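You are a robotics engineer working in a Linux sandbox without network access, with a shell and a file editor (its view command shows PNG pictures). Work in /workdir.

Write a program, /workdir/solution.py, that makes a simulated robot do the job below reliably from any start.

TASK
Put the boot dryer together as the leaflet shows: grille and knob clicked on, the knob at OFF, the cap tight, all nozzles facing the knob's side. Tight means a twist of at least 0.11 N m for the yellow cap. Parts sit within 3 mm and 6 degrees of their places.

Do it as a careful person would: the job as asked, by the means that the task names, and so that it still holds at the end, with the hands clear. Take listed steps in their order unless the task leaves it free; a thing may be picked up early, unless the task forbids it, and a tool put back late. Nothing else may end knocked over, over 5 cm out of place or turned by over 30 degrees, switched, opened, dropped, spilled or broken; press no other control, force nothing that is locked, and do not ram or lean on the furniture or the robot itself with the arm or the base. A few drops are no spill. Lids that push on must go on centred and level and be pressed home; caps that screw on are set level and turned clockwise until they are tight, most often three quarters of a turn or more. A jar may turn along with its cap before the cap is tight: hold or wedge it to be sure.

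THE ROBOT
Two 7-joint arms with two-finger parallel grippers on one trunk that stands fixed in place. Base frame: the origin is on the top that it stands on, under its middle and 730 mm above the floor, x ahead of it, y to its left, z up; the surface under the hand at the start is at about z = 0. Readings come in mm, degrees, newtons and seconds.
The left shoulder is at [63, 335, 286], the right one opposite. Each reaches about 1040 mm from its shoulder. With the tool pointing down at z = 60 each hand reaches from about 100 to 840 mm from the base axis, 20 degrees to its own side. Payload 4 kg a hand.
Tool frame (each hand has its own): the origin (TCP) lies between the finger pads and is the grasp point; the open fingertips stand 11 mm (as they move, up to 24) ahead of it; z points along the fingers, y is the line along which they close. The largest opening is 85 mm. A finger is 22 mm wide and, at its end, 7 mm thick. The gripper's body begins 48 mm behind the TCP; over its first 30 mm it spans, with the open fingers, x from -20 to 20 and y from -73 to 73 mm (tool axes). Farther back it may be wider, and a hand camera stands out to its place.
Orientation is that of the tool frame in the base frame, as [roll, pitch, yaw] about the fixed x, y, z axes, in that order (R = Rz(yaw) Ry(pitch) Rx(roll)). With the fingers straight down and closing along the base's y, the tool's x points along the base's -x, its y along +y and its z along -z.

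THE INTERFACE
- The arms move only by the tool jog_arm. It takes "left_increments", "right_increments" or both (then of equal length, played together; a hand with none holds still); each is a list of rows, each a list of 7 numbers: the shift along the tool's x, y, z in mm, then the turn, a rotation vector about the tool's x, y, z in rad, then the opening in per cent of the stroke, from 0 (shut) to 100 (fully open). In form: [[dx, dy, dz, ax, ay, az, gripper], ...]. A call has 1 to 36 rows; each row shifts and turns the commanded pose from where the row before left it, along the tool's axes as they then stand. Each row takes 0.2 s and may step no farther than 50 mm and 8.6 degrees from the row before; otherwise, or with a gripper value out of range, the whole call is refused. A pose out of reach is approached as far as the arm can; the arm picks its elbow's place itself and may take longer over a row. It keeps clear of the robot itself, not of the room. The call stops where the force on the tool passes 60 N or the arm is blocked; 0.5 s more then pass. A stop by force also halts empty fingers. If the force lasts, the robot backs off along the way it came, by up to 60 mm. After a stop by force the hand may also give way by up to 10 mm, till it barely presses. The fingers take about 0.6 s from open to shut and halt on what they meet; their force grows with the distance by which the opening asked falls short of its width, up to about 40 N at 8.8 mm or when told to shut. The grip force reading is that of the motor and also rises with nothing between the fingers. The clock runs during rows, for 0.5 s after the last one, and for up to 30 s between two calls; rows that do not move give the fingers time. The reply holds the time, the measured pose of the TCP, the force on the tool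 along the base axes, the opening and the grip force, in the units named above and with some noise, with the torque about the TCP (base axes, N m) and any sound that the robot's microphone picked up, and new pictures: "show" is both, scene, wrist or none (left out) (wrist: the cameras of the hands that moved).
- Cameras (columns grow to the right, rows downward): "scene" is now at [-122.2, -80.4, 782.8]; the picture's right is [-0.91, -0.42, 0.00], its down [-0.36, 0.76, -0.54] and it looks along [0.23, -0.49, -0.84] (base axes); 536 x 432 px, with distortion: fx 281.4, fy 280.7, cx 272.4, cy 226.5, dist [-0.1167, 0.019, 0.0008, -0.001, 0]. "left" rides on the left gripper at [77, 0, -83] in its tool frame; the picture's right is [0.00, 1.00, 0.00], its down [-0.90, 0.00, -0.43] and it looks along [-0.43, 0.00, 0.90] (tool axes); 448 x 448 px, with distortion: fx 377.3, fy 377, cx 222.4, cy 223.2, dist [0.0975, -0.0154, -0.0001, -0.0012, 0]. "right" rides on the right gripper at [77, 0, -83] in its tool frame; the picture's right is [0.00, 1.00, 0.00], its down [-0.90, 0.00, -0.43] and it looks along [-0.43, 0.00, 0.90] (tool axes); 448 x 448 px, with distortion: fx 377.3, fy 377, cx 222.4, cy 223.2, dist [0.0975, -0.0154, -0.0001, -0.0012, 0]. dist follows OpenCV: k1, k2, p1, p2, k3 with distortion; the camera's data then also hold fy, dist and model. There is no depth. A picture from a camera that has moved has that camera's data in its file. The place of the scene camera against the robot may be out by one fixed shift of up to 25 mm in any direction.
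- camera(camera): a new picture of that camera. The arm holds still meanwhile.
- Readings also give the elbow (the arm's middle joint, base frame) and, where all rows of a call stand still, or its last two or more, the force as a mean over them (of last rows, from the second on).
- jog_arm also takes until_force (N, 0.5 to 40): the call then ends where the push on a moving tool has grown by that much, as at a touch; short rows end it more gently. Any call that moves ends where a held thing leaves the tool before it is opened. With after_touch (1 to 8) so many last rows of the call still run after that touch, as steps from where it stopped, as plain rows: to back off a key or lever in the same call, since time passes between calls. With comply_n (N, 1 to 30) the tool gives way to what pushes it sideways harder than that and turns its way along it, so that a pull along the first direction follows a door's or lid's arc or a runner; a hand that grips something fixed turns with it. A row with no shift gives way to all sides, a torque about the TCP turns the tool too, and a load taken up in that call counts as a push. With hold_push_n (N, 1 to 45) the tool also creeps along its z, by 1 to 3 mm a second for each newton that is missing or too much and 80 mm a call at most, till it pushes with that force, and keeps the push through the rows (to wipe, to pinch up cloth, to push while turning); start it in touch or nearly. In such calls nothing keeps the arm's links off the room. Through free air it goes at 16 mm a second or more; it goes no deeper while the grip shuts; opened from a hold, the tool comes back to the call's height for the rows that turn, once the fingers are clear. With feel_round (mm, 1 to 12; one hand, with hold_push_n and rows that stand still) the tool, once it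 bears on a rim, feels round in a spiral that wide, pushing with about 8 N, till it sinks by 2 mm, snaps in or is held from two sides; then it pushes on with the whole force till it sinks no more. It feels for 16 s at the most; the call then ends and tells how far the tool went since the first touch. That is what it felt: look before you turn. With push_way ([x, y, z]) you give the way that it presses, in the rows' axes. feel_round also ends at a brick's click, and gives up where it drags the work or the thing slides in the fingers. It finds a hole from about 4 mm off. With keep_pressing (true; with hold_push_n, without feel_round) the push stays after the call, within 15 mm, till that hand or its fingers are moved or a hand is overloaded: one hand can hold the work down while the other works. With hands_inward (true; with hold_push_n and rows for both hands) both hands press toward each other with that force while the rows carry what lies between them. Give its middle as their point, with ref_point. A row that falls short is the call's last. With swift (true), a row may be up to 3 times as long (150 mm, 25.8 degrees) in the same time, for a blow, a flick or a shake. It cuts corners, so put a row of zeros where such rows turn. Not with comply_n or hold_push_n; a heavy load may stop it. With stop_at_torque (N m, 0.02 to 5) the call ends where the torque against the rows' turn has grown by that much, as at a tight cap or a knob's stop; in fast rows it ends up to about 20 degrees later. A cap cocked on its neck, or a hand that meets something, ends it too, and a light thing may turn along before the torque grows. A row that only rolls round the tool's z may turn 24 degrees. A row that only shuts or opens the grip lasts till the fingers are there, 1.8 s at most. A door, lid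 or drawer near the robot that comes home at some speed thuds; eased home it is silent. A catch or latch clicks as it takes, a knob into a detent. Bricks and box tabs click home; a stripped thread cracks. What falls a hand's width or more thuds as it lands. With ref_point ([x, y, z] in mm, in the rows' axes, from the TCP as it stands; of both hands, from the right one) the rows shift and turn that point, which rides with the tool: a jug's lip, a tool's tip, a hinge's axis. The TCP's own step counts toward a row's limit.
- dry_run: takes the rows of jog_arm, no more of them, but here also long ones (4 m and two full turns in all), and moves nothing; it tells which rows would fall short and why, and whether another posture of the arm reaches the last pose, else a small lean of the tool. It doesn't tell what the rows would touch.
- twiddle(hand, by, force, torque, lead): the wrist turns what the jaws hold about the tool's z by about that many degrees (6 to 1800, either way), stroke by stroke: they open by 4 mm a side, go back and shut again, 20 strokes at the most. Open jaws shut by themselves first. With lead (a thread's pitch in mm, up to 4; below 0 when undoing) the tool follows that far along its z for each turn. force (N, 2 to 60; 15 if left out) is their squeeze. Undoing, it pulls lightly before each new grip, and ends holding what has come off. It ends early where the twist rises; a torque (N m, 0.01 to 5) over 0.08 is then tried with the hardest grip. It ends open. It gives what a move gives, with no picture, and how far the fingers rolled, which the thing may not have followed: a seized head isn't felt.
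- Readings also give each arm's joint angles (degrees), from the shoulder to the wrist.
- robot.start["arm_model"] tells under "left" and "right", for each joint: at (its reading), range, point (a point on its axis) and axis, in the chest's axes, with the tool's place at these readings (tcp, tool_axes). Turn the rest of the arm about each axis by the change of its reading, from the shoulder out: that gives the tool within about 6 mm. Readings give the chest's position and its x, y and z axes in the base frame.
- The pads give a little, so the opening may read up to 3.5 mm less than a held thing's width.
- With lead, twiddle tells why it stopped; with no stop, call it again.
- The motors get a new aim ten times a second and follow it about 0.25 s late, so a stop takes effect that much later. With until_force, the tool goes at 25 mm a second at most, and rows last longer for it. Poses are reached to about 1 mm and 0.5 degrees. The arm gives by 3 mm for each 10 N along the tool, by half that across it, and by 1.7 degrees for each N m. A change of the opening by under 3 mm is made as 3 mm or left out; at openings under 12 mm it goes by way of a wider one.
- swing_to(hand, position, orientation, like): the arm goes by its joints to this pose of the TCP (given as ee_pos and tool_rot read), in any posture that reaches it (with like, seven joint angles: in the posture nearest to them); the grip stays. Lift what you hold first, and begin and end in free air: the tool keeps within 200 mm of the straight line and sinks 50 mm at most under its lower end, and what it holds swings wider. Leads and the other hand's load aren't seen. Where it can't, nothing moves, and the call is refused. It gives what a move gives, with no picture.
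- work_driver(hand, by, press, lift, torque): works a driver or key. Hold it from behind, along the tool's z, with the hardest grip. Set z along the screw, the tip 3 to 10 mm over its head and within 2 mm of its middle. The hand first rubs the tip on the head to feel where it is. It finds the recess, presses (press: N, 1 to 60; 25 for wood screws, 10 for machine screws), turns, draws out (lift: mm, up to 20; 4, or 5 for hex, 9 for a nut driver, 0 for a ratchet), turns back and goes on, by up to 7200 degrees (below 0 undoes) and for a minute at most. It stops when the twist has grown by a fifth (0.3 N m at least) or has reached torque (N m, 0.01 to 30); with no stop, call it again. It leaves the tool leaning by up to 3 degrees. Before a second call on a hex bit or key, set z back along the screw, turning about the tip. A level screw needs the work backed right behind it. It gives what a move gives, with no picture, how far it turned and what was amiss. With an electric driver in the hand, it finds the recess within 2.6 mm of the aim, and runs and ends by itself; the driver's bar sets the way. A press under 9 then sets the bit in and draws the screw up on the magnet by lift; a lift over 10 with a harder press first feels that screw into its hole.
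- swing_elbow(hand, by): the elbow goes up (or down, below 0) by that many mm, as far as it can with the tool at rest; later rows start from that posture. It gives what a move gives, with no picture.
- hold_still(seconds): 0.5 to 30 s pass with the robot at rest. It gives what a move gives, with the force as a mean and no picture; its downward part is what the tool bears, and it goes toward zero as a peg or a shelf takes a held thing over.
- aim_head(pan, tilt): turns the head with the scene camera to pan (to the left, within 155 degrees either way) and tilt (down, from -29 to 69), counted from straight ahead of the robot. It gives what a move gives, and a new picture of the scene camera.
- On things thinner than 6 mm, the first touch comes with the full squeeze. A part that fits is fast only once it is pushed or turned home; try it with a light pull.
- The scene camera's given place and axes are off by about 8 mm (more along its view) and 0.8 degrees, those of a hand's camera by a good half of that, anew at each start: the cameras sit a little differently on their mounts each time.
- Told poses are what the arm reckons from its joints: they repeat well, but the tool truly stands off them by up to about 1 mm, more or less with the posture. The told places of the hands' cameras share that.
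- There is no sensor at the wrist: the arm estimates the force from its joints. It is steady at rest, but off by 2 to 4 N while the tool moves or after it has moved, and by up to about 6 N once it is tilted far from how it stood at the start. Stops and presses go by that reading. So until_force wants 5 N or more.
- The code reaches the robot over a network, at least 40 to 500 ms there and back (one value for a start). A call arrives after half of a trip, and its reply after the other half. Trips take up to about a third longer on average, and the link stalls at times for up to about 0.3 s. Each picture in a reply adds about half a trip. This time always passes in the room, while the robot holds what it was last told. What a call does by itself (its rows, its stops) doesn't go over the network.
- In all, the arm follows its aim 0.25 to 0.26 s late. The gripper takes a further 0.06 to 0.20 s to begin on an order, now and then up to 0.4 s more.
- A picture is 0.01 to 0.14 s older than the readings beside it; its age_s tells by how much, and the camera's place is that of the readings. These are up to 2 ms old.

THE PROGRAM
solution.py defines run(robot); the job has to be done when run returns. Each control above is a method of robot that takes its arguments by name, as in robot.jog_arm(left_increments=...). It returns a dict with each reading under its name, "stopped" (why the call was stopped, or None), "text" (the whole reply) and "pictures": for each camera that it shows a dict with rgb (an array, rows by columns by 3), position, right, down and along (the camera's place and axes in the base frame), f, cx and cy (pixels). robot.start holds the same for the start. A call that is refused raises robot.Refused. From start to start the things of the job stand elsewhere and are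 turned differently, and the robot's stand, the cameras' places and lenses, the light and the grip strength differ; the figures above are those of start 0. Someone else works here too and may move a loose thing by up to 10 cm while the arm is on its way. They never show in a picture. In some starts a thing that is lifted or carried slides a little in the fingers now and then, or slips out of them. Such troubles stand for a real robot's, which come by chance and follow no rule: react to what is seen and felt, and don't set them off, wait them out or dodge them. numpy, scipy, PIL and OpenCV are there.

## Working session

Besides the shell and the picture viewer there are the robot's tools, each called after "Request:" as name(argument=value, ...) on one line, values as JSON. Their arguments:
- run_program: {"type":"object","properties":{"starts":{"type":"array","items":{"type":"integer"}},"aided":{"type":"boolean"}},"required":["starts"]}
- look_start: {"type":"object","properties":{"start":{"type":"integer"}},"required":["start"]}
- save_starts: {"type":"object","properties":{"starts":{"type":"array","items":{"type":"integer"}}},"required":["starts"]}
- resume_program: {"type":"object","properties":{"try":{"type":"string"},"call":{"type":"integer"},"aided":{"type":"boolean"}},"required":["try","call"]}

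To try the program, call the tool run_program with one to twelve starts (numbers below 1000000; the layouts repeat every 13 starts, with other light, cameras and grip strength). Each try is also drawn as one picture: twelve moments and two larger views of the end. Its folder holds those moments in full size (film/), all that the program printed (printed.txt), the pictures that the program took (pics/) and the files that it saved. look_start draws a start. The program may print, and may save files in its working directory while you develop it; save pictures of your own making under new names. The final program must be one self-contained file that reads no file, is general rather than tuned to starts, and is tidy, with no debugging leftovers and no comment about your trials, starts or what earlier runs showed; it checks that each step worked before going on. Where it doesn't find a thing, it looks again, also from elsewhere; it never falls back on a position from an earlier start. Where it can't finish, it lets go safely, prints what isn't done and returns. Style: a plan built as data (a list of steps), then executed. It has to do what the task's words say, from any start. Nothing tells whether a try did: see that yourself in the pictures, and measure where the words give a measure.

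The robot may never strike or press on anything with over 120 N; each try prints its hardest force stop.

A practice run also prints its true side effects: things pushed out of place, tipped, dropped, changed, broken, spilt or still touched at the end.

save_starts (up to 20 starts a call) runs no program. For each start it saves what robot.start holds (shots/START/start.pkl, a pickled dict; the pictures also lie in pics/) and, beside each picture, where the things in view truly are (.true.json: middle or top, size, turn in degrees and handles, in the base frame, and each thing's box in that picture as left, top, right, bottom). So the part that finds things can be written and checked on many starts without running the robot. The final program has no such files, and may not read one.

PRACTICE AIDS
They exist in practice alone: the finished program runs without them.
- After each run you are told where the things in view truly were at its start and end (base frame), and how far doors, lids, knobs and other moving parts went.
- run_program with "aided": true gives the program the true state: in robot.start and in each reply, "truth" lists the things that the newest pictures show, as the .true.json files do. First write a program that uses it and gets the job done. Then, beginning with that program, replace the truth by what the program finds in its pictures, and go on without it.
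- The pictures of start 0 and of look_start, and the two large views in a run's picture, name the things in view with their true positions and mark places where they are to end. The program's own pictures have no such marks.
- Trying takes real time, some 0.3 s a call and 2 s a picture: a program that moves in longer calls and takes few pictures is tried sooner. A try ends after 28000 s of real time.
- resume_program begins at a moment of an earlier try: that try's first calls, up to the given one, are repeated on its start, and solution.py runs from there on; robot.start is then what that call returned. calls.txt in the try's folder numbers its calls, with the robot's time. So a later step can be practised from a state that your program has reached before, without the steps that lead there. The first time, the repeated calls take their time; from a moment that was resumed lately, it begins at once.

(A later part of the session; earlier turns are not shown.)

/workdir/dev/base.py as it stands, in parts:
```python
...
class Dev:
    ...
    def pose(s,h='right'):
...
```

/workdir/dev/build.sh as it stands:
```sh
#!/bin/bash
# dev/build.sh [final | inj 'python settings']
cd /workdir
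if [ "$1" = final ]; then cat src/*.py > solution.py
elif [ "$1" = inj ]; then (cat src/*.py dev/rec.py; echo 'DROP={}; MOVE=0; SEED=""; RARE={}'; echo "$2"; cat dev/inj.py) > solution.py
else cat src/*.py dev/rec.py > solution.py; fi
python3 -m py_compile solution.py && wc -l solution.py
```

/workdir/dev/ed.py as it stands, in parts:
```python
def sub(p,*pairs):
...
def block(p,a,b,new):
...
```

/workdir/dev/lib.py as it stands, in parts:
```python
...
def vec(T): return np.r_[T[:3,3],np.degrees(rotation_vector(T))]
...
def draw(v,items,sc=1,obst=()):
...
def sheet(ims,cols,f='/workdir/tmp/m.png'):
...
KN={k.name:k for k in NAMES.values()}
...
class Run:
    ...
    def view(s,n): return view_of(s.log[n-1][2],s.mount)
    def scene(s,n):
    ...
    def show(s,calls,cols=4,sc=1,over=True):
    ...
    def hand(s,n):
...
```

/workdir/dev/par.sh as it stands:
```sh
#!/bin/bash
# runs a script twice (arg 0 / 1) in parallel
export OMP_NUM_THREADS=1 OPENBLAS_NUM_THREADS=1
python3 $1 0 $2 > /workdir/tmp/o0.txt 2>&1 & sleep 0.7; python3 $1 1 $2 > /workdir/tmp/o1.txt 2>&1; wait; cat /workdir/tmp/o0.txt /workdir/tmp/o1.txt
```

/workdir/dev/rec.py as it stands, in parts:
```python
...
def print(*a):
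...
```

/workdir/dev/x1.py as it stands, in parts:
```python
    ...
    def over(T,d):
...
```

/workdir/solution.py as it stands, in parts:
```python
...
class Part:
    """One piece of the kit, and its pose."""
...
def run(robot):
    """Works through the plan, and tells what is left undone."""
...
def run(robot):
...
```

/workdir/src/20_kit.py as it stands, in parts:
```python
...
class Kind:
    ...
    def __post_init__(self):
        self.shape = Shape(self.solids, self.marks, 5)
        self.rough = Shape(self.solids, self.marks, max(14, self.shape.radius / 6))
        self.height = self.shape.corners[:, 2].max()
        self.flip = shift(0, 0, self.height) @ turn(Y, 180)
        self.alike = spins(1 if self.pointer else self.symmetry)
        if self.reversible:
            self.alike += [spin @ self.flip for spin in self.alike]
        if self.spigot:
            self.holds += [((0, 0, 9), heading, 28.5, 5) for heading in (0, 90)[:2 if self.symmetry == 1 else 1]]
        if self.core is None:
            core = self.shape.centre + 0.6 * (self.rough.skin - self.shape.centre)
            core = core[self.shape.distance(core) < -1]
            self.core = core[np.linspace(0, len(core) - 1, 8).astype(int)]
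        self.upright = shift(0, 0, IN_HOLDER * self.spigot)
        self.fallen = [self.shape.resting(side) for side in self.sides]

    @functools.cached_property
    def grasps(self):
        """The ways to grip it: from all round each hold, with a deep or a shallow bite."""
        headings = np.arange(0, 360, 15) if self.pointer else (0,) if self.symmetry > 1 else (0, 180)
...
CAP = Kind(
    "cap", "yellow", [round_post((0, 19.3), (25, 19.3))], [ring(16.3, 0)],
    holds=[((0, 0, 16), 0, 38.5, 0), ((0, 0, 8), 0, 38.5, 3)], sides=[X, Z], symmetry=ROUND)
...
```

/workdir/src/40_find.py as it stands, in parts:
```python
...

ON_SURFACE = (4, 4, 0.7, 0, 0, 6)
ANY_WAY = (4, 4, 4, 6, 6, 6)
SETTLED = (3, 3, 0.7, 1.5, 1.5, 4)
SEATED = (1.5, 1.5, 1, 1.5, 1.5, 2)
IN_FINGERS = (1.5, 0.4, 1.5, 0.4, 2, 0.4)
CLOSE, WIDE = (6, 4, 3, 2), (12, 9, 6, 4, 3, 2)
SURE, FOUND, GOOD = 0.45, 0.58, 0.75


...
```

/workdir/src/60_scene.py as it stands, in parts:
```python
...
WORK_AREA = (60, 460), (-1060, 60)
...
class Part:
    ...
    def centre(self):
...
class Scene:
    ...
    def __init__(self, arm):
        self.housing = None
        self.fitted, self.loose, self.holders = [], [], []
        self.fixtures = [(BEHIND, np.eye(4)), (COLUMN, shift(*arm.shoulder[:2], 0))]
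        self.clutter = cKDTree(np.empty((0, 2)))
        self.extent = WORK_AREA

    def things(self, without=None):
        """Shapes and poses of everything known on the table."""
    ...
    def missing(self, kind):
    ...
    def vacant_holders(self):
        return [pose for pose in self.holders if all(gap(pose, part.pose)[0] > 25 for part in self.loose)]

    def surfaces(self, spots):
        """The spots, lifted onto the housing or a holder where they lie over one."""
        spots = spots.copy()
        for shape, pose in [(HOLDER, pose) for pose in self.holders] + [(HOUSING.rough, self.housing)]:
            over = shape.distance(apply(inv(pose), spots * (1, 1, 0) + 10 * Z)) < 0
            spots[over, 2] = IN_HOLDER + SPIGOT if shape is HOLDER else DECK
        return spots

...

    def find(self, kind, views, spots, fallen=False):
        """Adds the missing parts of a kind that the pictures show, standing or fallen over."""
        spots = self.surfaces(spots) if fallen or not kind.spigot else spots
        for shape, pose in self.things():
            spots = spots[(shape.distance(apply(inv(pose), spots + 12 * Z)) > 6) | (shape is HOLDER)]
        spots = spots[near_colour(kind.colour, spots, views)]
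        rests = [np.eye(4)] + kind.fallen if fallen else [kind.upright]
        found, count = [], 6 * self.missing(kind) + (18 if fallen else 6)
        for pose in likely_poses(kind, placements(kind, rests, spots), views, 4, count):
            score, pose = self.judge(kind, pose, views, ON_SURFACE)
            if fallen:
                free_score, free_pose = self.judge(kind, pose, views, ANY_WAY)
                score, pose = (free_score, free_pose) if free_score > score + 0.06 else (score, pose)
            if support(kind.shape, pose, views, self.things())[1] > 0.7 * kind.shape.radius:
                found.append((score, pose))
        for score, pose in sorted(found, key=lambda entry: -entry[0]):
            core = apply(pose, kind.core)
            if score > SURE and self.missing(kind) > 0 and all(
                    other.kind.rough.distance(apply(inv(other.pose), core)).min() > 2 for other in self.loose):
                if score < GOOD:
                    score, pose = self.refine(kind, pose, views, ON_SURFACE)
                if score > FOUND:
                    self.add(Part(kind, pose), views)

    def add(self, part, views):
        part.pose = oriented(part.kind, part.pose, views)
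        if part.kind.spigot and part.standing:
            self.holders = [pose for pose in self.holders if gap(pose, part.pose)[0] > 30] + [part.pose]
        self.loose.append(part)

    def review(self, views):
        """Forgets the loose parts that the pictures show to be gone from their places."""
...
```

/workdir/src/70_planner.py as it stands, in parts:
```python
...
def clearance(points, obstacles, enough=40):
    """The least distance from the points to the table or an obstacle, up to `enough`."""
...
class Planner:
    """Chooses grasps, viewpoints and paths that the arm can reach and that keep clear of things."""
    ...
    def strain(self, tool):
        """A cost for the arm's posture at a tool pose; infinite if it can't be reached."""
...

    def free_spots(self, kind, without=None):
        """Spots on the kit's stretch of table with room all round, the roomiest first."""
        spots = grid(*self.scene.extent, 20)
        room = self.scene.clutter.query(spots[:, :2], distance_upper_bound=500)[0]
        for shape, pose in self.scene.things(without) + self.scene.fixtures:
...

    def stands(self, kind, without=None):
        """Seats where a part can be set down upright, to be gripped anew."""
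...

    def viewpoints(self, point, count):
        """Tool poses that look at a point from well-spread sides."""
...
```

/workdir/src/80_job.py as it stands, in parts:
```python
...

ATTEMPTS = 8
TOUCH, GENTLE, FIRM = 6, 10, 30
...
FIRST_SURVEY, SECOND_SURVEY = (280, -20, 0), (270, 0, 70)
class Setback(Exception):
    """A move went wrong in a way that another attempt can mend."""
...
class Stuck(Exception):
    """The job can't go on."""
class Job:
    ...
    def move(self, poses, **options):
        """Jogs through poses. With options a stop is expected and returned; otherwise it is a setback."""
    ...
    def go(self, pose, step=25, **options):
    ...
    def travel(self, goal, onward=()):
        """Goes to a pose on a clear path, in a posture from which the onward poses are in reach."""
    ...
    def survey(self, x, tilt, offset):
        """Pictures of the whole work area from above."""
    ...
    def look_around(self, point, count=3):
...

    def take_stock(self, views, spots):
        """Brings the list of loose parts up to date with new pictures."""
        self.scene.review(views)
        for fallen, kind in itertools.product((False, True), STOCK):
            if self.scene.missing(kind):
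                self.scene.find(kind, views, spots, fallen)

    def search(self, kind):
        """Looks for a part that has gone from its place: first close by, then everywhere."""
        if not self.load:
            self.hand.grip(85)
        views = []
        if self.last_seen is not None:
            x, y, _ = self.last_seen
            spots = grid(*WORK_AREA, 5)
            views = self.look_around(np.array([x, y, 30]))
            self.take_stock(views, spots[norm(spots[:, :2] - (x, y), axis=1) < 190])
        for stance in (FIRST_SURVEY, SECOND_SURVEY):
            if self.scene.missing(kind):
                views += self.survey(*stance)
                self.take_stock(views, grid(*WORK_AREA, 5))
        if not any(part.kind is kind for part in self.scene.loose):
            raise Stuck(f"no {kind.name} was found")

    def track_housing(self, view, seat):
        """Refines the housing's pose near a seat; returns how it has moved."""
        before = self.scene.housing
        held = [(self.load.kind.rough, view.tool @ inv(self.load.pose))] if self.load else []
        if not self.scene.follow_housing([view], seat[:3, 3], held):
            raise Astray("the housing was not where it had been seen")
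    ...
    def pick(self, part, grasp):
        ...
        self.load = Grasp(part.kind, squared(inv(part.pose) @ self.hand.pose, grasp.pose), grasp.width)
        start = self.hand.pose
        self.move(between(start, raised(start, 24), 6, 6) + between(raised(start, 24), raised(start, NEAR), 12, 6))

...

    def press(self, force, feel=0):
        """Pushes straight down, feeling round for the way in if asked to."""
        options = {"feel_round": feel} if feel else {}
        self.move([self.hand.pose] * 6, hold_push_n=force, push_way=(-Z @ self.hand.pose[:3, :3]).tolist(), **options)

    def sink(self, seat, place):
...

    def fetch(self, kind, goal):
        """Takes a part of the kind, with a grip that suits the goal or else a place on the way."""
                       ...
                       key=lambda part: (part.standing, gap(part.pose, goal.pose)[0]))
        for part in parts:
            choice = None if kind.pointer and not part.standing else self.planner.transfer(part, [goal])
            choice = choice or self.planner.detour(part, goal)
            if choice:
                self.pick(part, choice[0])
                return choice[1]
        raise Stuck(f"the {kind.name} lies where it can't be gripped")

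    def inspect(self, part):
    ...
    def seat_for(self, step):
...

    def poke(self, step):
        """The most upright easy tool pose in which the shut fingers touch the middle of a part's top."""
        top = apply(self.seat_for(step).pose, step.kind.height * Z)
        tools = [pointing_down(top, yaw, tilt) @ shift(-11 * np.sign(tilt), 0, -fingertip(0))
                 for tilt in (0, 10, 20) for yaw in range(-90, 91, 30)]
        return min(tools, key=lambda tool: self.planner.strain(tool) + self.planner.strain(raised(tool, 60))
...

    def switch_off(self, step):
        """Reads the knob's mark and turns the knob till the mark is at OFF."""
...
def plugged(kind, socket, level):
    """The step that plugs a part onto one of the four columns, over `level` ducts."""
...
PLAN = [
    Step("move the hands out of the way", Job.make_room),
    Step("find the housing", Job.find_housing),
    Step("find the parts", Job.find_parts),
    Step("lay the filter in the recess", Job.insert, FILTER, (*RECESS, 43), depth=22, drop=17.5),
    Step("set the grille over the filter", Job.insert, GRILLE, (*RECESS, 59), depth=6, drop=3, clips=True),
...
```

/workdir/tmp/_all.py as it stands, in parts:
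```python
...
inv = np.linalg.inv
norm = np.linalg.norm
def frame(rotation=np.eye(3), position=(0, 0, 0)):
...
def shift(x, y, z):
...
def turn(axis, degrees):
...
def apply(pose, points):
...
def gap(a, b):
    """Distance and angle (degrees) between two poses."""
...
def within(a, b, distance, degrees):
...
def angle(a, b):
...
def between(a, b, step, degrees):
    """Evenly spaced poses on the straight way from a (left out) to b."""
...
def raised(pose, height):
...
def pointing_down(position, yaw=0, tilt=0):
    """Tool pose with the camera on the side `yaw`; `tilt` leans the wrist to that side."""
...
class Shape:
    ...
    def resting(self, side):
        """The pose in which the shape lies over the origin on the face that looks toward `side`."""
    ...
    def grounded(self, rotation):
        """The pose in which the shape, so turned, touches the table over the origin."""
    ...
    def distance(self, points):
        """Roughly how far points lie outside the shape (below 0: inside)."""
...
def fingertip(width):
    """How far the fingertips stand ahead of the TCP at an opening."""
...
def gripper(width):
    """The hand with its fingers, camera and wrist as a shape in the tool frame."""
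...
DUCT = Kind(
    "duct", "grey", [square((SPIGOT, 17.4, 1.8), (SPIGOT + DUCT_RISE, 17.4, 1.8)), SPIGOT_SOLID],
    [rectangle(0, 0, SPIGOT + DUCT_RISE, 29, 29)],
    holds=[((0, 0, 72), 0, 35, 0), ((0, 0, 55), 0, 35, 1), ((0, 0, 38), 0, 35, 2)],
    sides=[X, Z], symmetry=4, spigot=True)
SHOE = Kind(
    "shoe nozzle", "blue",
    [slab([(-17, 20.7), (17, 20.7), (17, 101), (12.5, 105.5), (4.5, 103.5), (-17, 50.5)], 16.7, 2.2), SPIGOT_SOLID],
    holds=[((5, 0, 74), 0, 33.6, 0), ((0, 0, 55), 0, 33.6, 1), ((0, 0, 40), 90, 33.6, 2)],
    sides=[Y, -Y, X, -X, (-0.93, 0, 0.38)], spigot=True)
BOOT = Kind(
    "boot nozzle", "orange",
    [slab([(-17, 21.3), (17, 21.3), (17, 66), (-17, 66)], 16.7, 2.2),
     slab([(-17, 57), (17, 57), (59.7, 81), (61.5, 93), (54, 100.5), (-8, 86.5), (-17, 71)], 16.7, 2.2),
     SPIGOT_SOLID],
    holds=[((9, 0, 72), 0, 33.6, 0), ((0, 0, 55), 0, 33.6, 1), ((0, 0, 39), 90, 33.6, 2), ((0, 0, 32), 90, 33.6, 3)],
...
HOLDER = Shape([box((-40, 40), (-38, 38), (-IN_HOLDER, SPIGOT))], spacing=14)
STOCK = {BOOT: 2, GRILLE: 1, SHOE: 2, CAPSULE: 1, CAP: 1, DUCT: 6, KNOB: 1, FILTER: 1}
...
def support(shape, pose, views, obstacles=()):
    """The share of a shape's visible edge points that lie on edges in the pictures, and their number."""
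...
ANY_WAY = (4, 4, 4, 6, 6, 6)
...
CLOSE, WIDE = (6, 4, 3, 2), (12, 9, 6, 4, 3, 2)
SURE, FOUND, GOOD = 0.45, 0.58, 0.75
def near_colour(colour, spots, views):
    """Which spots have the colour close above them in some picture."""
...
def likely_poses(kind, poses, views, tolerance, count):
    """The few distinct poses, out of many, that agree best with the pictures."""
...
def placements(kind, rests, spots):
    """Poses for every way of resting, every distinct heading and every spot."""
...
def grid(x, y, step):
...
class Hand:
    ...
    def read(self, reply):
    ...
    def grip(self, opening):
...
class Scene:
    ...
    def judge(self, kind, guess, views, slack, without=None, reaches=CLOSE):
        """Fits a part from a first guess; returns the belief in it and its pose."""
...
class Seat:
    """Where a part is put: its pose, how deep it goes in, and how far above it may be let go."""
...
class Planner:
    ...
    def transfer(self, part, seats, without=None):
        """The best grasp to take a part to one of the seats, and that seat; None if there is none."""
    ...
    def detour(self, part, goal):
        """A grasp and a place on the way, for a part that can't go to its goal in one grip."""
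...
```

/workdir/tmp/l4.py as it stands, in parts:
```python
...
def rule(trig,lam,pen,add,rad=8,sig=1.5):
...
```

View /workdir/tmp/m.png

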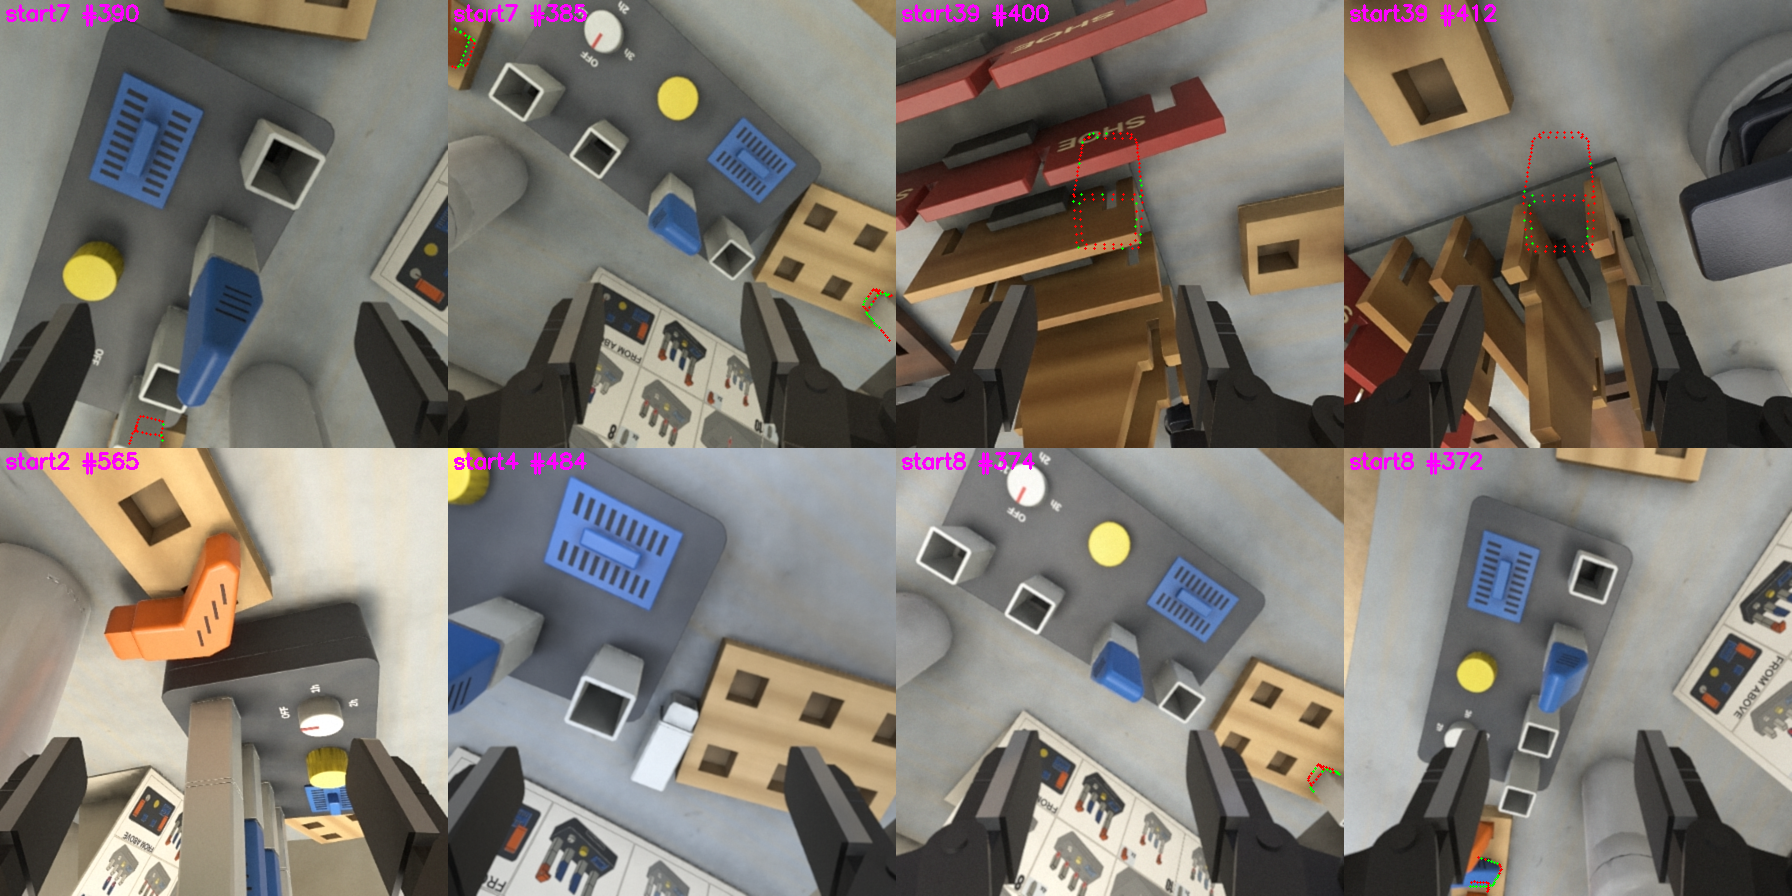

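```bash
cd /workdir && cp -r src tmp/src_029 && cat > tmp/e.py <<'EOF'
exec(open('/workdir/dev/ed.py').read())
sub('60_scene.py',
('''        self.fitted, self.loose, self.holders = [], [], []
''','''        self.fitted, self.loose = [], []
        self.holders, self.emptied = [], []
'''),
('''        return [pose for pose in self.holders if all(gap(pose, part.pose)[0] > 25 for part in self.loose)]
''','''        """The holders that a part was taken from and that nothing lies on."""
        return [pose for pose in self.emptied if any(within(pose, holder, 3, 180) for holder in self.holders)
                and all(norm(part.centre[:2] - pose[:2, 3]) > 45 for part in self.loose)]
'''),
('''    def find(self, kind, views, spots, fallen=False):
        """Adds the missing parts of a kind that the pictures show, standing or fallen over."""
''','''    def find(self, kind, views, spots, fallen=False, least=FOUND):
        """Adds the missing parts of a kind that the pictures show, standing or fallen over.

        Among foreign things, whose edges can look like a part, only a good match counts.
        """
'''),
('''                if score > FOUND:
''','''                if score > (GOOD if self.clutter.query(core[:, :2])[0].min() < 25 else least):
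'''))
sub('80_job.py',
('''        for fallen, kind in itertools.product((False, True), STOCK):
            if self.scene.missing(kind):
                self.scene.find(kind, views, spots, fallen)
''','''        for (fallen, least), kind in itertools.product(((False, GOOD), (True, FOUND), (False, FOUND)), STOCK):
            if self.scene.missing(kind):
                self.scene.find(kind, views, spots, fallen, least)
'''),
('''        start = self.hand.pose
        self.move(between(start, raised(start, 24), 6, 6)''','''        if part.kind.spigot and part.standing:
            self.scene.emptied = [pose for pose in self.scene.emptied if gap(pose, part.pose)[0] > 30] + [part.pose]
        start = self.hand.pose
        self.move(between(start, raised(start, 24), 6, 6)'''))
EOF
python3 tmp/e.py; grep -n "holders" src/*.py
```

```text
src/60_scene.py:32:        self.holders, self.emptied = [], []
src/60_scene.py:41:        return ([(HOUSING.rough, self.housing)] + [(HOLDER, pose) for pose in self.holders]
src/60_scene.py:48:    def vacant_holders(self):
src/60_scene.py:49:        """The holders that a part was taken from and that nothing lies on."""
src/60_scene.py:50:        return [pose for pose in self.emptied if any(within(pose, holder, 3, 180) for holder in self.holders)
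src/60_scene.py:56:        for shape, pose in [(HOLDER, pose) for pose in self.holders] + [(HOUSING.rough, self.housing)]:
src/60_scene.py:163:            self.holders = [pose for pose in self.holders if gap(pose, part.pose)[0] > 30] + [part.pose]
src/70_planner.py:125:            holders = sorted(self.scene.vacant_holders(), key=lambda pose: abs(
src/70_planner.py:127:            return [Seat(pose @ spin, SPIGOT, 5) for pose in holders[:3] for spin in spins(4 // kind.symmetry)]
```

```bash
cd /workdir && cat > tmp/e.py <<'EOF'
exec(open('/workdir/dev/ed.py').read())
block('60_scene.py','    def vacant_holders(self):','    def surfaces(','''    def note_taken(self, part):
        """Remembers the holder, if any, that a part has just been taken from."""
        if part.kind.spigot and part.standing:
            self.emptied = [pose for pose in self.emptied if gap(pose, part.pose)[0] > 30] + [part.pose]

    def vacant_holders(self):
        return [pose for pose in self.emptied if all(norm(part.centre[:2] - pose[:2, 3]) > 45 for part in self.loose)]

''')
block('70_planner.py','    def free_spots(','    def stands(','''    def ranked_spots(self, without=None):
        """The spots on the kit's stretch of table, each with the room round it; the roomy and handy ones first."""
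        spots = grid(*self.scene.extent, 20)
        room = self.scene.clutter.query(spots[:, :2], distance_upper_bound=500)[0]
        for shape, pose in self.scene.things(without) + self.scene.fixtures:
            room = np.minimum(room, shape.distance(apply(inv(pose), spots + 10 * Z)))
        reach = norm(spots[:, :2] - self.arm.shoulder[:2], axis=1)
        merit = np.minimum(room, 90) - 0.1 * np.abs(reach - 400) - 0.1 * (spots[:, 0] - self.arm.shoulder[0])
        return [(spots[index], room[index]) for index in np.argsort(-merit)]

    def free_spots(self, kind, without=None):
        """A few spots, well apart, that have room for a part."""
        chosen = []
        for spot, room in self.ranked_spots(without):
            if room > kind.shape.radius + 10 and all(norm(spot - other) > 100 for other in chosen):
                chosen.append(spot)
        return chosen[:3]

''')
sub('70_planner.py',('''    def viewpoints(self, point, count):''','''    def pokes(self, point):
        """Tool poses in which the lowest edge of the shut fingertips touches a point, the easy, upright ones first."""
        tools = [pointing_down(point, yaw, tilt) @ shift(-11 * np.sign(tilt), 0, -fingertip(0))
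                 for tilt in (0, 10, 20, 35, 50) for yaw in range(-90, 91, 30)]
        return sorted(tools, key=lambda tool: self.strain(tool) + self.strain(raised(tool, 60))
                      + angle(tool[:3, 2], -Z) / 3)

    def drag(self, part):
        """A tool pose on a part's top and a clear way along which it can slide to a freer spot; None if there is none."""
        shape, obstacles = part.kind.rough, self.scene.things(part) + self.scene.fixtures
        core, body = apply(part.pose, part.kind.core), apply(part.pose, shape.skin)
        column = core[norm(core - core.mean(0), axis=1).argmin()] + np.arange(100)[:, None] * Z
        tools = self.pokes(column[np.argmax(shape.distance(apply(inv(part.pose), column)) > 0)])
        slim = min(0, clearance(body, obstacles)) - 3
        for spot, _ in self.ranked_spots(part):
            way = (spot - part.centre) * (1, 1, 0)
            moves = [shift(*way * share) for share in np.linspace(0, 1, 10)]
            if 40 < norm(way) < 160 and all(clearance(apply(move, body), obstacles) > slim for move in moves):
                for tool in tools:
                    if all(self.strain(pose) < np.inf and clearance(apply(pose, gripper(0).skin), obstacles) > 2
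                           for pose in [raised(tool, 40)] + [move @ tool for move in moves]):
                        return tool, way
        return None

    def viewpoints(self, point, count):'''))
sub('80_job.py',
('ATTEMPTS = 8','ATTEMPTS = 10'),
('''        if part.kind.spigot and part.standing:
            self.scene.emptied = [pose for pose in self.scene.emptied if gap(pose, part.pose)[0] > 30] + [part.pose]
''','''        self.scene.note_taken(part)
'''),
('''    def press(self, force, feel=0):
        """Pushes straight down, feeling round for the way in if asked to."""
        options = {"feel_round": feel} if feel else {}
        self.move([self.hand.pose] * 6, hold_push_n=force, push_way=(-Z @ self.hand.pose[:3, :3]).tolist(), **options)
''','''    def press(self, force, feel=0, path=None):
        """Pushes straight down: on the spot, feeling round for the way in, or along a path."""
        options = {"feel_round": feel} if feel else {}
        down = -Z @ self.hand.pose[:3, :3]
        self.move(path or [self.hand.pose] * 6, hold_push_n=force, push_way=down.tolist(), **options)
'''),
('''    def fetch(self, kind, goal):''','''    def drag(self, part, tool, way):
        """Slides a part along the table, with the shut fingers pressing on its top."""
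        self.hand.grip(0)
        self.travel(raised(tool, 40), [tool, shift(*way) @ tool])
        self.scene.loose.remove(part)
        self.last_seen = part.centre + way
        if self.go(raised(tool, -10), 2, until_force=TOUCH):
            self.press(TOUCH, path=between(self.hand.pose, shift(*way) @ self.hand.pose, 5, 6))
        self.go(raised(self.hand.pose, 80))

    def fetch(self, kind, goal):'''),
('''        raise Stuck(f"the {kind.name} lies where it can't be gripped")
''','''        for part in parts:
            choice = self.planner.drag(part)
            if choice:
                self.drag(part, *choice)
                raise Setback(f"the {kind.name} had to be slid to where it can be gripped")
        raise Stuck(f"the {kind.name} lies where it can't be gripped")
'''))
block('80_job.py','    def poke(self, step):','    def switch_off(','''    def poke(self, step):
        """The tool pose in which the shut fingers touch the middle of a fitted part's top."""
        return self.planner.pokes(apply(self.seat_for(step).pose, step.kind.height * Z))[0]

''')
EOF
python3 tmp/e.py; awk 'length>120{print FILENAME": "FNR}' src/*.py; cat > tmp/d.py <<'EOF'
exec(open('/workdir/dev/lib.py').read())
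import time
a=int(sys.argv[1])
for nm,k,rng in [(('029_start2',BOOT,(559,566)),('029_start4',DUCT,(478,485)),('029_start8',SHOE,(338,346))),(('029_start39',DUCT,(207,214)),('029_start39',DUCT,(207,226)),('029_start7',SHOE,(323,331)))][a]:
    R=Run(nm); L=[n for n in R.looks if rng[0]<=n<=rng[1]]; S=R.scene(L[-1]); S.emptied=[h for h in S.holders]
    J=Job.__new__(Job); J.scene=S; t=time.process_time(); before=list(S.loose)
    J.take_stock([R.view(n) for n in L],grid(*WORK_AREA,5))
    new=[p for p in S.loose if p not in before]; print(nm,L,[(p.kind.name,vec(p.pose)) for p in new],'%.0f s'%(time.process_time()-t))
    P=Planner(R.arm,S)
    for p in new:
        t=time.process_time(); c=P.drag(p); print('   drag',c and (c[0][:3,3],angle(c[0][:3,2],-Z),c[1]),'%.0f s'%(time.process_time()-t))
EOF
dev/par.sh tmp/d.py
```

```text
src/70_planner.py: 164
029_start2 [561, 563, 565] [('boot nozzle', array([ 127.91, -355.47,   42.96,   74.38,   60.66,   60.66]))] 6 s
   drag (array([ 185.15, -368.76,   86.21]), np.float64(34.999999999999986), array([145.79,  61.63,  -0.  ])) 0 s
029_start4 [480, 482, 484] [('duct', array([ 181.24, -786.92,   17.98,  122.22,   10.76, -121.15]))] 14 s
   drag (array([ 121.5 , -802.59,   58.92]), np.float64(0.0), array([73.3 , 30.73, -0.  ])) 0 s
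029_start8 [340, 342, 344, 346] [] 10 s
029_start39 [209, 211, 213] [] 22 s
029_start39 [209, 211, 213, 215, 217, 219, 221, 223, 225] [] 72 s
029_start7 [325, 327, 329, 331] [] 8 s
```

```bash
cd /workdir && sed -i 's/"""A tool pose on a part.s top and a clear way along which it can slide to a freer spot; None if there is none."""/"""A tool pose on a part'"'"'s top, and a clear way along which it can slide to a freer spot; or None."""/' src/70_planner.py; grep -h "found\|search\|drop" runs/029_start8/notes.txt | cut -c1-130 | tail -5; cat > tmp/v.py <<'EOF'
exec(open('/workdir/dev/lib.py').read())
ims=[]
for nm,calls in (('029_start39',(209,211,213)),('029_start8',(340,342,344)),('029_start7',(325,327))):
    R=Run(nm)
    for n in calls:
        im=R.view(n).rgb.copy(); cv2.putText(im,nm[4:]+' #%d'%n,(5,20),0,.7,(255,0,255),2); ims.append(im)
    if nm=='029_start8':
        S=R.scene(374); P=Planner(R.arm,S)
        for p in S.loose:
            if p.kind is SHOE: c=P.drag(p); print(vec(p.pose),c and (c[0][:3,3],angle(c[0][:3,2],-Z),c[1]))
sheet(ims,4)
EOF
python3 tmp/v.py
```

```text
#295 t=615 > search duct
#302 t=629    found duct [211.7, -744.2, 26.2, 0.0, -0.0, 6.9] 0.83
#337 t=698 test drop at [ 257. -188.  224.]
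#337 t=698 > search shoe nozzle
#344 t=713    found shoe nozzle [276.8, -149.2, 60.4, -5.3, -112.0, -3.6] 0.79
[ 276.77 -149.25   60.36   -5.3  -111.98   -3.57] (array([ 245.08, -154.98,   90.76]), np.float64(0.0), array([106.48,  67.11,  -0.  ]))
```

View /workdir/tmp/m.png

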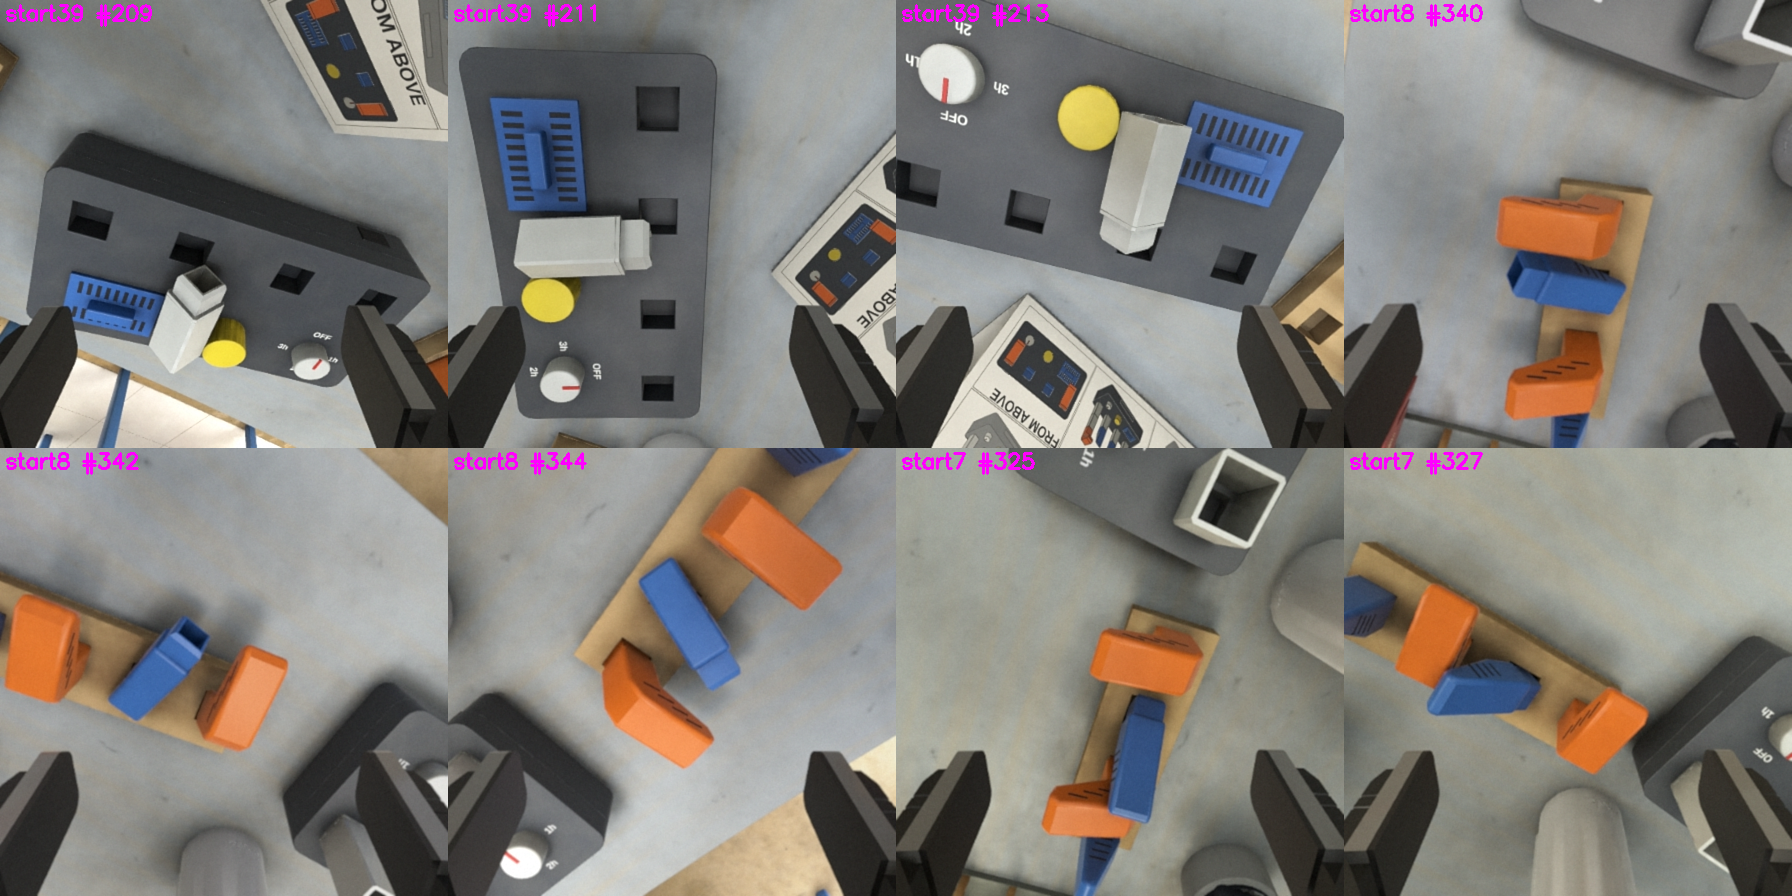

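```bash
cd /workdir && cat > tmp/t.py <<'EOF'
exec(open('/workdir/dev/lib.py').read())
import time,resource
a=int(sys.argv[1])
nm,K,rng,c=[('029_start39',DUCT,(207,214),(180,-634)),('029_start7',SHOE,(323,330),(216,-210))][a]
R=Run(nm); L=[n for n in R.looks if rng[0]<=n<=rng[1]]; S=R.scene(L[-1]); V=[R.view(n) for n in L]
for step,tol,ang in ((10,6,24),(8,5,20)):
    t=time.process_time()
    downs=[]
    for d in Rotation.random(3000,random_state=0).apply(Z):
        if all(angle(d,apply(s,o)-s[:3,3])>ang*.85 for o in downs for s in K.alike[:4]): downs.append(d)
    rests=[K.shape.grounded(frame(Rotation.align_vectors([-Z],[d])[0].as_matrix())) for d in downs]
    spots=grid(*WORK_AREA,step); spots=spots[norm(spots[:,:2]-c,axis=1)<150]
    spots=np.unique(np.vstack([spots,S.surfaces(spots)]),axis=0)
    for shape,pose in S.things(): spots=spots[(shape.distance(apply(inv(pose),spots+12*Z))>6)|(shape is HOLDER)]
    spots=spots[near_colour(K.colour,spots+15*Z,V)]
    P=placements(K,rests,spots); G=likely_poses(K,P,V,tol,40); t1=time.process_time()-t
    out=[]
    for g in G:
        s,p=S.judge(K,g,V,(8,8,8,15,15,15),None,WIDE); s2,p2=S.judge(K,p,V,ANY_WAY,None,WIDE); out.append((s2,p2,s))
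    o=sorted(range(len(out)),key=lambda i:-out[i][0])
    print(nm,len(rests),len(spots),len(P),'%.0f %.0f s'%(t1,time.process_time()-t),resource.getrusage(0).ru_maxrss//1024)
    for i in o[:4]: print('  ',i,'%.2f %.2f'%(out[i][0],out[i][2]),vec(out[i][1]),apply(out[i][1],K.shape.centre))
sheet([draw(v,[(K.shape,out[o[0]][1])]) for v in V],3,'/workdir/tmp/m%d.png'%a)
EOF
dev/par.sh tmp/t.py; python3 -c "
import cv2,numpy as np
cv2.imwrite('/workdir/tmp/m.png',np.vstack([cv2.imread('/workdir/tmp/m%d.png'%a) for a in (0,1)]))"
```

```text
029_start39 16 615 354240 14 17 s 269
   5 0.80 0.80 [ 192.2  -633.53   87.3   -49.66   75.28  -17.86] [ 233.91 -616.64   87.54]
   9 0.80 0.80 [ 192.2  -633.53   87.3    18.89   92.14   52.37] [ 233.91 -616.64   87.54]
   3 0.80 0.80 [ 192.2  -633.53   87.31   97.48   64.3   115.08] [ 233.91 -616.64   87.54]
   6 0.80 0.39 [ 192.19 -633.52   87.31   18.89   92.13   52.33] [ 233.91 -616.64   87.54]
029_start39 27 955 928260 33 35 s 311
   17 0.80 0.80 [ 192.2  -633.53   87.3  -100.48   20.6   -85.84] [ 233.91 -616.64   87.54]
   15 0.80 0.80 [ 192.2  -633.53   87.3    18.89   92.14   52.37] [ 233.91 -616.64   87.54]
   1 0.80 0.80 [ 192.2  -633.53   87.3   -49.66   75.28  -17.86] [ 233.91 -616.64   87.53]
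   27 0.80 0.45 [ 192.2  -633.54   87.3   -49.64   75.29  -17.82] [ 233.9  -616.64   87.54]
029_start7 66 215 510840 6 8 s 228
   10 0.89 0.57 [ 171.62 -188.24   21.21  -31.72  -32.74  -83.81] [ 170.46 -153.48   60.67]
   2 0.89 0.89 [ 171.6  -188.24   21.18  -31.73  -32.71  -83.77] [ 170.45 -153.48   60.64]
   9 0.68 0.68 [ 171.7  -188.18   21.45  -41.53   -0.82    2.09] [ 170.34 -153.33   60.82]
   3 0.68 0.54 [ 171.99 -189.07   16.87  -30.27  -31.74  -84.29] [ 170.64 -155.43   57.28]
029_start7 87 328 1027296 11 13 s 274
   36 0.89 0.53 [ 171.6  -188.27   21.1   -31.74  -32.71  -83.75] [ 170.44 -153.51   60.56]
   4 0.89 0.64 [ 171.6  -188.24   21.17  -31.73  -32.71  -83.77] [ 170.45 -153.49   60.63]
   3 0.89 0.86 [ 171.6  -188.24   21.18  -31.73  -32.71  -83.77] [ 170.45 -153.48   60.64]
   1 0.89 0.89 [ 171.6  -188.24   21.18  -31.73  -32.71  -83.77] [ 170.45 -153.48   60.64]
```

```bash
cd /workdir && cat > tmp/e.py <<'EOF'
exec(open('/workdir/dev/ed.py').read())
sub('20_kit.py',('''        self.fallen = [self.shape.resting(side) for side in self.sides]
''','''        self.fallen = [self.shape.resting(side) for side in self.sides]
        leaning = [self.shape.grounded(turn(Y, tilt) @ turn(Z, roll)) for tilt in range(18, 180, 24)
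                   for roll in np.arange(0, 360 / self.symmetry, 24 / np.sin(np.radians(tilt)))]
        self.rests = {"standing": [self.upright], "fallen": [np.eye(4)] + self.fallen, "leaning": leaning}
'''))
block('60_scene.py','    def find(self, kind, views, spots, fallen=False','        for score, pose in sorted(found','''    def guesses(self, kind, views, spots, lie):
        """First guesses at a part that is "standing", has "fallen" on a face or is "leaning" on something."""
        if lie == "leaning":
            spots = np.unique(np.vstack([spots, self.surfaces(spots)]), axis=0)
        elif lie == "fallen" or not kind.spigot:
            spots = self.surfaces(spots)
        for shape, pose in self.things():
            spots = spots[(shape.distance(apply(inv(pose), spots + 12 * Z)) > 6) | (shape is HOLDER)]
        spots = spots[near_colour(kind.colour, spots + 15 * Z * (lie == "leaning"), views)]
        tolerance, count = {"standing": (4, 6), "fallen": (4, 18), "leaning": (6, 34)}[lie]
        poses = placements(kind, kind.rests[lie], spots)
        return likely_poses(kind, poses, views, tolerance, count + 6 * self.missing(kind))

    def find(self, kind, views, spots, lie="standing", least=FOUND):
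        """Adds the missing parts of a kind that the pictures show.

        Among foreign things, whose edges can look like a part, only a good match counts.
        """
        found = []
        for pose in self.guesses(kind, views, spots, lie):
            score, pose = self.judge(kind, pose, views, *((LOOSELY, None, WIDE) if lie == "leaning" else [ON_SURFACE]))
            if lie != "standing":
                free_score, free_pose = self.judge(kind, pose, views, ANY_WAY)
                score, pose = (free_score, free_pose) if free_score > score + 0.06 else (score, pose)
            if support(kind.shape, pose, views, self.things())[1] > 0.7 * kind.shape.radius:
                found.append((score, pose))
''')
sub('60_scene.py',('''            score, pose = self.judge(kind, pose, views, *((LOOSELY, None, WIDE) if lie == "leaning" else [ON_SURFACE]))
''','''            if lie == "leaning":
                pose = self.judge(kind, pose, views, LOOSELY, reaches=WIDE)[1]
            score, pose = self.judge(kind, pose, views, ON_SURFACE)
'''))
sub('40_find.py',('''ANY_WAY = (4, 4, 4, 6, 6, 6)
''','''ANY_WAY = (4, 4, 4, 6, 6, 6)
LOOSELY = (8, 8, 8, 15, 15, 15)
'''),('''ON_SURFACE = (4,''','''# How far a fit may move a guess: along x, y, z (mm) and about them (degrees).
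ON_SURFACE = (4,'''),
('''CLOSE, WIDE = (6, 4, 3, 2), (12, 9, 6, 4, 3, 2)
SURE, FOUND, GOOD = 0.45, 0.58, 0.75
''','''CLOSE, WIDE = (6, 4, 3, 2), (12, 9, 6, 4, 3, 2)  # pixels within which each round of a fit looks for edges
SURE, FOUND, GOOD = 0.45, 0.58, 0.75  # beliefs that confirm a known part, accept a new one, need no second fit
'''))
block('80_job.py','    def take_stock(','    def track_housing(','''    def take_stock(self, views, spots):
        """Brings the list of loose parts up to date with new pictures."""
        self.scene.review(views)
        for (lie, least), kind in itertools.product((("standing", GOOD), ("fallen", FOUND), ("standing", FOUND)), STOCK):
            if self.scene.missing(kind):
                self.scene.find(kind, views, spots, lie, least)

    def search(self, kind):
        """Looks for a part that has gone from its place: first close by, then everywhere."""
        def close_by(step, reach):
            spots = grid(*WORK_AREA, step)
            return spots[norm(spots[:, :2] - self.last_seen[:2], axis=1) < reach]

        if not self.load:
            self.hand.grip(85)
        views = []
        if self.last_seen is not None:
            views = self.look_around(np.r_[self.last_seen[:2], 30])
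            self.take_stock(views, close_by(5, 190))
            if self.scene.missing(kind):
                self.scene.find(kind, views, close_by(10, 150), "leaning", 0.7)
        for stance in (FIRST_SURVEY, SECOND_SURVEY):
            if self.scene.missing(kind):
                views += self.survey(*stance)
                self.take_stock(views, grid(*WORK_AREA, 5))
        if not any(part.kind is kind for part in self.scene.loose):
            raise Stuck(f"no {kind.name} was found")

''')
sub('80_job.py',('''        for (lie, least), kind in itertools.product((("standing", GOOD), ("fallen", FOUND), ("standing", FOUND)), STOCK):
            if self.scene.missing(kind):
''','''        for lie, least in (("standing", GOOD), ("fallen", FOUND), ("standing", FOUND)):
            for kind in filter(self.scene.missing, STOCK):
'''))
EOF
python3 tmp/e.py; awk 'length>120{print FILENAME": "FNR}' src/*.py; cat > tmp/t.py <<'EOF'
exec(open('/workdir/dev/lib.py').read())
import time,resource
a=int(sys.argv[1])
for nm,K,rng,c,place in [[('029_start39',DUCT,(207,214),(180,-634),plugged(DUCT,3,1)),('029_start1',CAP,(139,146),(320,-392),PLAN[7])],[('029_start7',SHOE,(323,330),(216,-210),plugged(SHOE,2,1)),('029_start8',SHOE,(338,345),(257,-188),plugged(SHOE,2,1))]][a]:
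    R=Run(nm); L=[n for n in R.looks if rng[0]<=n<=rng[1]]; S=R.scene(L[-1]); V=[R.view(n) for n in L]; S.emptied=list(S.holders)
    t=time.process_time(); before=list(S.loose)
    spots=grid(*WORK_AREA,10); spots=spots[norm(spots[:,:2]-c,axis=1)<150]
    S.find(K,V,spots,'leaning',.7)
    new=[p for p in S.loose if p not in before]; print(nm,L,[(p.kind.name,vec(p.pose),S.judge(K,p.pose,V,SETTLED,p)[0]) for p in new],'%.0f s'%(time.process_time()-t),resource.getrusage(0).ru_maxrss//1024)
    P=Planner(R.arm,S); goal=Seat(S.housing@shift(*place.place),place.depth,place.drop,True)
    for p in new:
        t=time.process_time(); print('  direct',bool(P.transfer(p,[goal])),'detour',bool(P.detour(p,goal)),'drag',bool(P.drag(p)),'%.0f s'%(time.process_time()-t))
EOF
dev/par.sh tmp/t.py
```

```text
029_start39 [209, 211, 213] [('duct', array([ 192.2 , -633.53,   87.3 ,   18.9 ,   92.14,   52.38]), np.float64(0.8026140646864146))] 21 s 277
  direct True detour True drag True 3 s
029_start1 [141, 143, 145] [] 0 s 277
029_start7 [325, 327, 329] [('shoe nozzle', array([ 171.6 , -188.24,   21.18,  -31.73,  -32.71,  -83.76]), np.float64(0.8901150720825852))] 9 s 239
  direct True detour True drag True 2 s
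029_start8 [340, 342, 344] [('shoe nozzle', array([ 276.42, -149.38,   60.92,   -5.71, -112.65,   -3.41]), np.float64(0.834583054217961))] 9 s 239
  direct False detour True drag True 4 s
```

```bash
cd /workdir && cat > dev/resume.py <<'EOF'
# python3 dev/resume.py RUN CALL STEP_TITLE_PART x y NSTEPS : builds a solution.py that goes on from that moment
exec(open('/workdir/dev/lib.py').read())
import base64,subprocess
nm,call,title,x,y,n=sys.argv[1:7]; R=Run(nm); call=int(call)
st=R.states[min(c for c in R.looks if c>call)]
data=pickle.dumps(dict(model={k:R.start[k] for k in('arm_model','chest axes','chest position')},st={k:(v.tolist() if isinstance(v,np.ndarray) else v) for k,v in st.items()}))
subprocess.run(['/workdir/dev/build.sh'])
open('/workdir/solution.py','a').write('''
import base64
_D=pickle.loads(base64.b64decode(%r))
_i=next(i for i,s in enumerate(PLAN) if %r in s.title and i>=3+len(_D['st']['fitted'])); PLAN=PLAN[_i:_i+%s]
_init=Job.__init__
def _ninit(self,robot):
    robot.start={**robot.start,**_D['model']}; _init(self,robot); x=_D['st']; sc=self.scene; KN={k.name:k for k in STOCK}
    self.hand.mount=np.array(x['mount']); sc.housing=np.array(x['housing']); sc.loose=[Part(KN[k],p) for k,p in x['loose']]; sc.fitted=[Part(KN[k],p) for k,p in x['fitted']]
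    sc.holders=list(x['holders']); sc.emptied=[h for h in sc.holders if all(gap(h,p.pose)[0]>25 for p in sc.loose)]; sc.clutter=cKDTree(np.array(x['clutter']).reshape(-1,2)); sc.extent=x['extent']
    self.last_seen=np.array([%s,%s,0.]); self.hand.opening=0
Job.__init__=_ninit
'''%(base64.b64encode(data),title,n,x,y))
EOF
python3 dev/resume.py 029_start4 477 "duct onto column 1" 195 -751 1
```

```text
1966 solution.py
```

Request:
resume_program(try="029_start4", call=477)

```text
start 4: the program ran to its end; ended at 1113 s after 69 calls; force stops 0; side effects: none; picture: runs/030_start4/film.png
truly, at the start (base frame, mm): fan housing middle [212.0, -582.0, 38.0], turned 100.0 degrees; air duct middle [270.0, -961.0, 51.0], turned 108.0 degrees; air duct middle [194.0, -985.0, 51.0], turned 108.0 degrees; air duct middle [248.0, -892.0, 51.0], turned 108.0 degrees; air duct middle [172.0, -916.0, 51.0], turned 108.0 degrees; air duct middle [226.0, -824.0, 51.0], turned 108.0 degrees; air duct middle [150.0, -848.0, 51.0], turned 108.0 degrees; orange boot nozzle middle [230.0, -354.0, 56.0], turned 95.0 degrees; blue shoe nozzle middle [200.0, -288.0, 59.0], turned 95.0 degrees; orange boot nozzle middle [217.0, -218.0, 56.0], turned 95.0 degrees; blue shoe nozzle middle [188.0, -153.0, 59.0], turned 95.0 degrees; green scent capsule middle [368.0, -389.0, 21.0], turned 94.0 degrees; blue grille middle [389.0, -795.0, 12.0], turned 65.0 degrees; yellow cap middle [309.0, -267.0, 13.0], turned 60.0 degrees; timer knob middle [295.0, -171.0, 9.0], turned 161.0 degrees; red side board middle [390.0, 70.0, 43.0], turned 90.0 degrees
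truly, at the end (base frame, mm): fan housing middle [212.0, -581.0, 38.0], turned 100.0 degrees; air duct middle [147.0, -466.0, 160.0], turned 9.0 degrees; air duct middle [137.0, -795.0, 17.0], turned 100.0 degrees; air duct middle [176.0, -633.0, 90.0], turned 100.0 degrees; air duct middle [189.0, -712.0, 90.0], turned 100.0 degrees; air duct middle [147.0, -466.0, 90.0], turned 99.0 degrees; air duct middle [160.0, -545.0, 90.0], turned 100.0 degrees; orange boot nozzle middle [230.0, -354.0, 56.0], turned 95.0 degrees; blue shoe nozzle middle [176.0, -633.0, 168.0], turned 99.0 degrees; orange boot nozzle middle [217.0, -219.0, 56.0], turned 95.0 degrees; blue shoe nozzle middle [160.0, -545.0, 168.0], turned 100.0 degrees; blue grille middle [265.0, -664.0, 71.0], turned 100.0 degrees; yellow cap middle [247.0, -560.0, 78.0], turned 0.0 degrees; timer knob middle [232.0, -471.0, 75.0], turned 100.0 degrees; red side board middle [390.0, 70.0, 43.0], turned 90.0 degrees; duct holder middle [210.0, -904.0, 13.0], turned 108.0 degrees
#7 Trying again to plug a duct onto column 1: the duct is not in its place.
#27 Trying again to plug a duct onto column 1: the duct is not in its place.
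#47 Trying again to plug a duct onto column 1: the duct is not in its place.
#69 The boot dryer is put together.
cpu 23 MB 179
```

```bash
cd /workdir && sed -i "s/and i>=3+len(_D\['st'\]\['fitted'\]))/and not any(within(shift(*s.place),p,1,1) for k,p in _D['st']['fitted']))/" dev/resume.py && python3 dev/resume.py 029_start4 477 "duct onto column 1" 195 -751 1
```

```text
1966 solution.py
```

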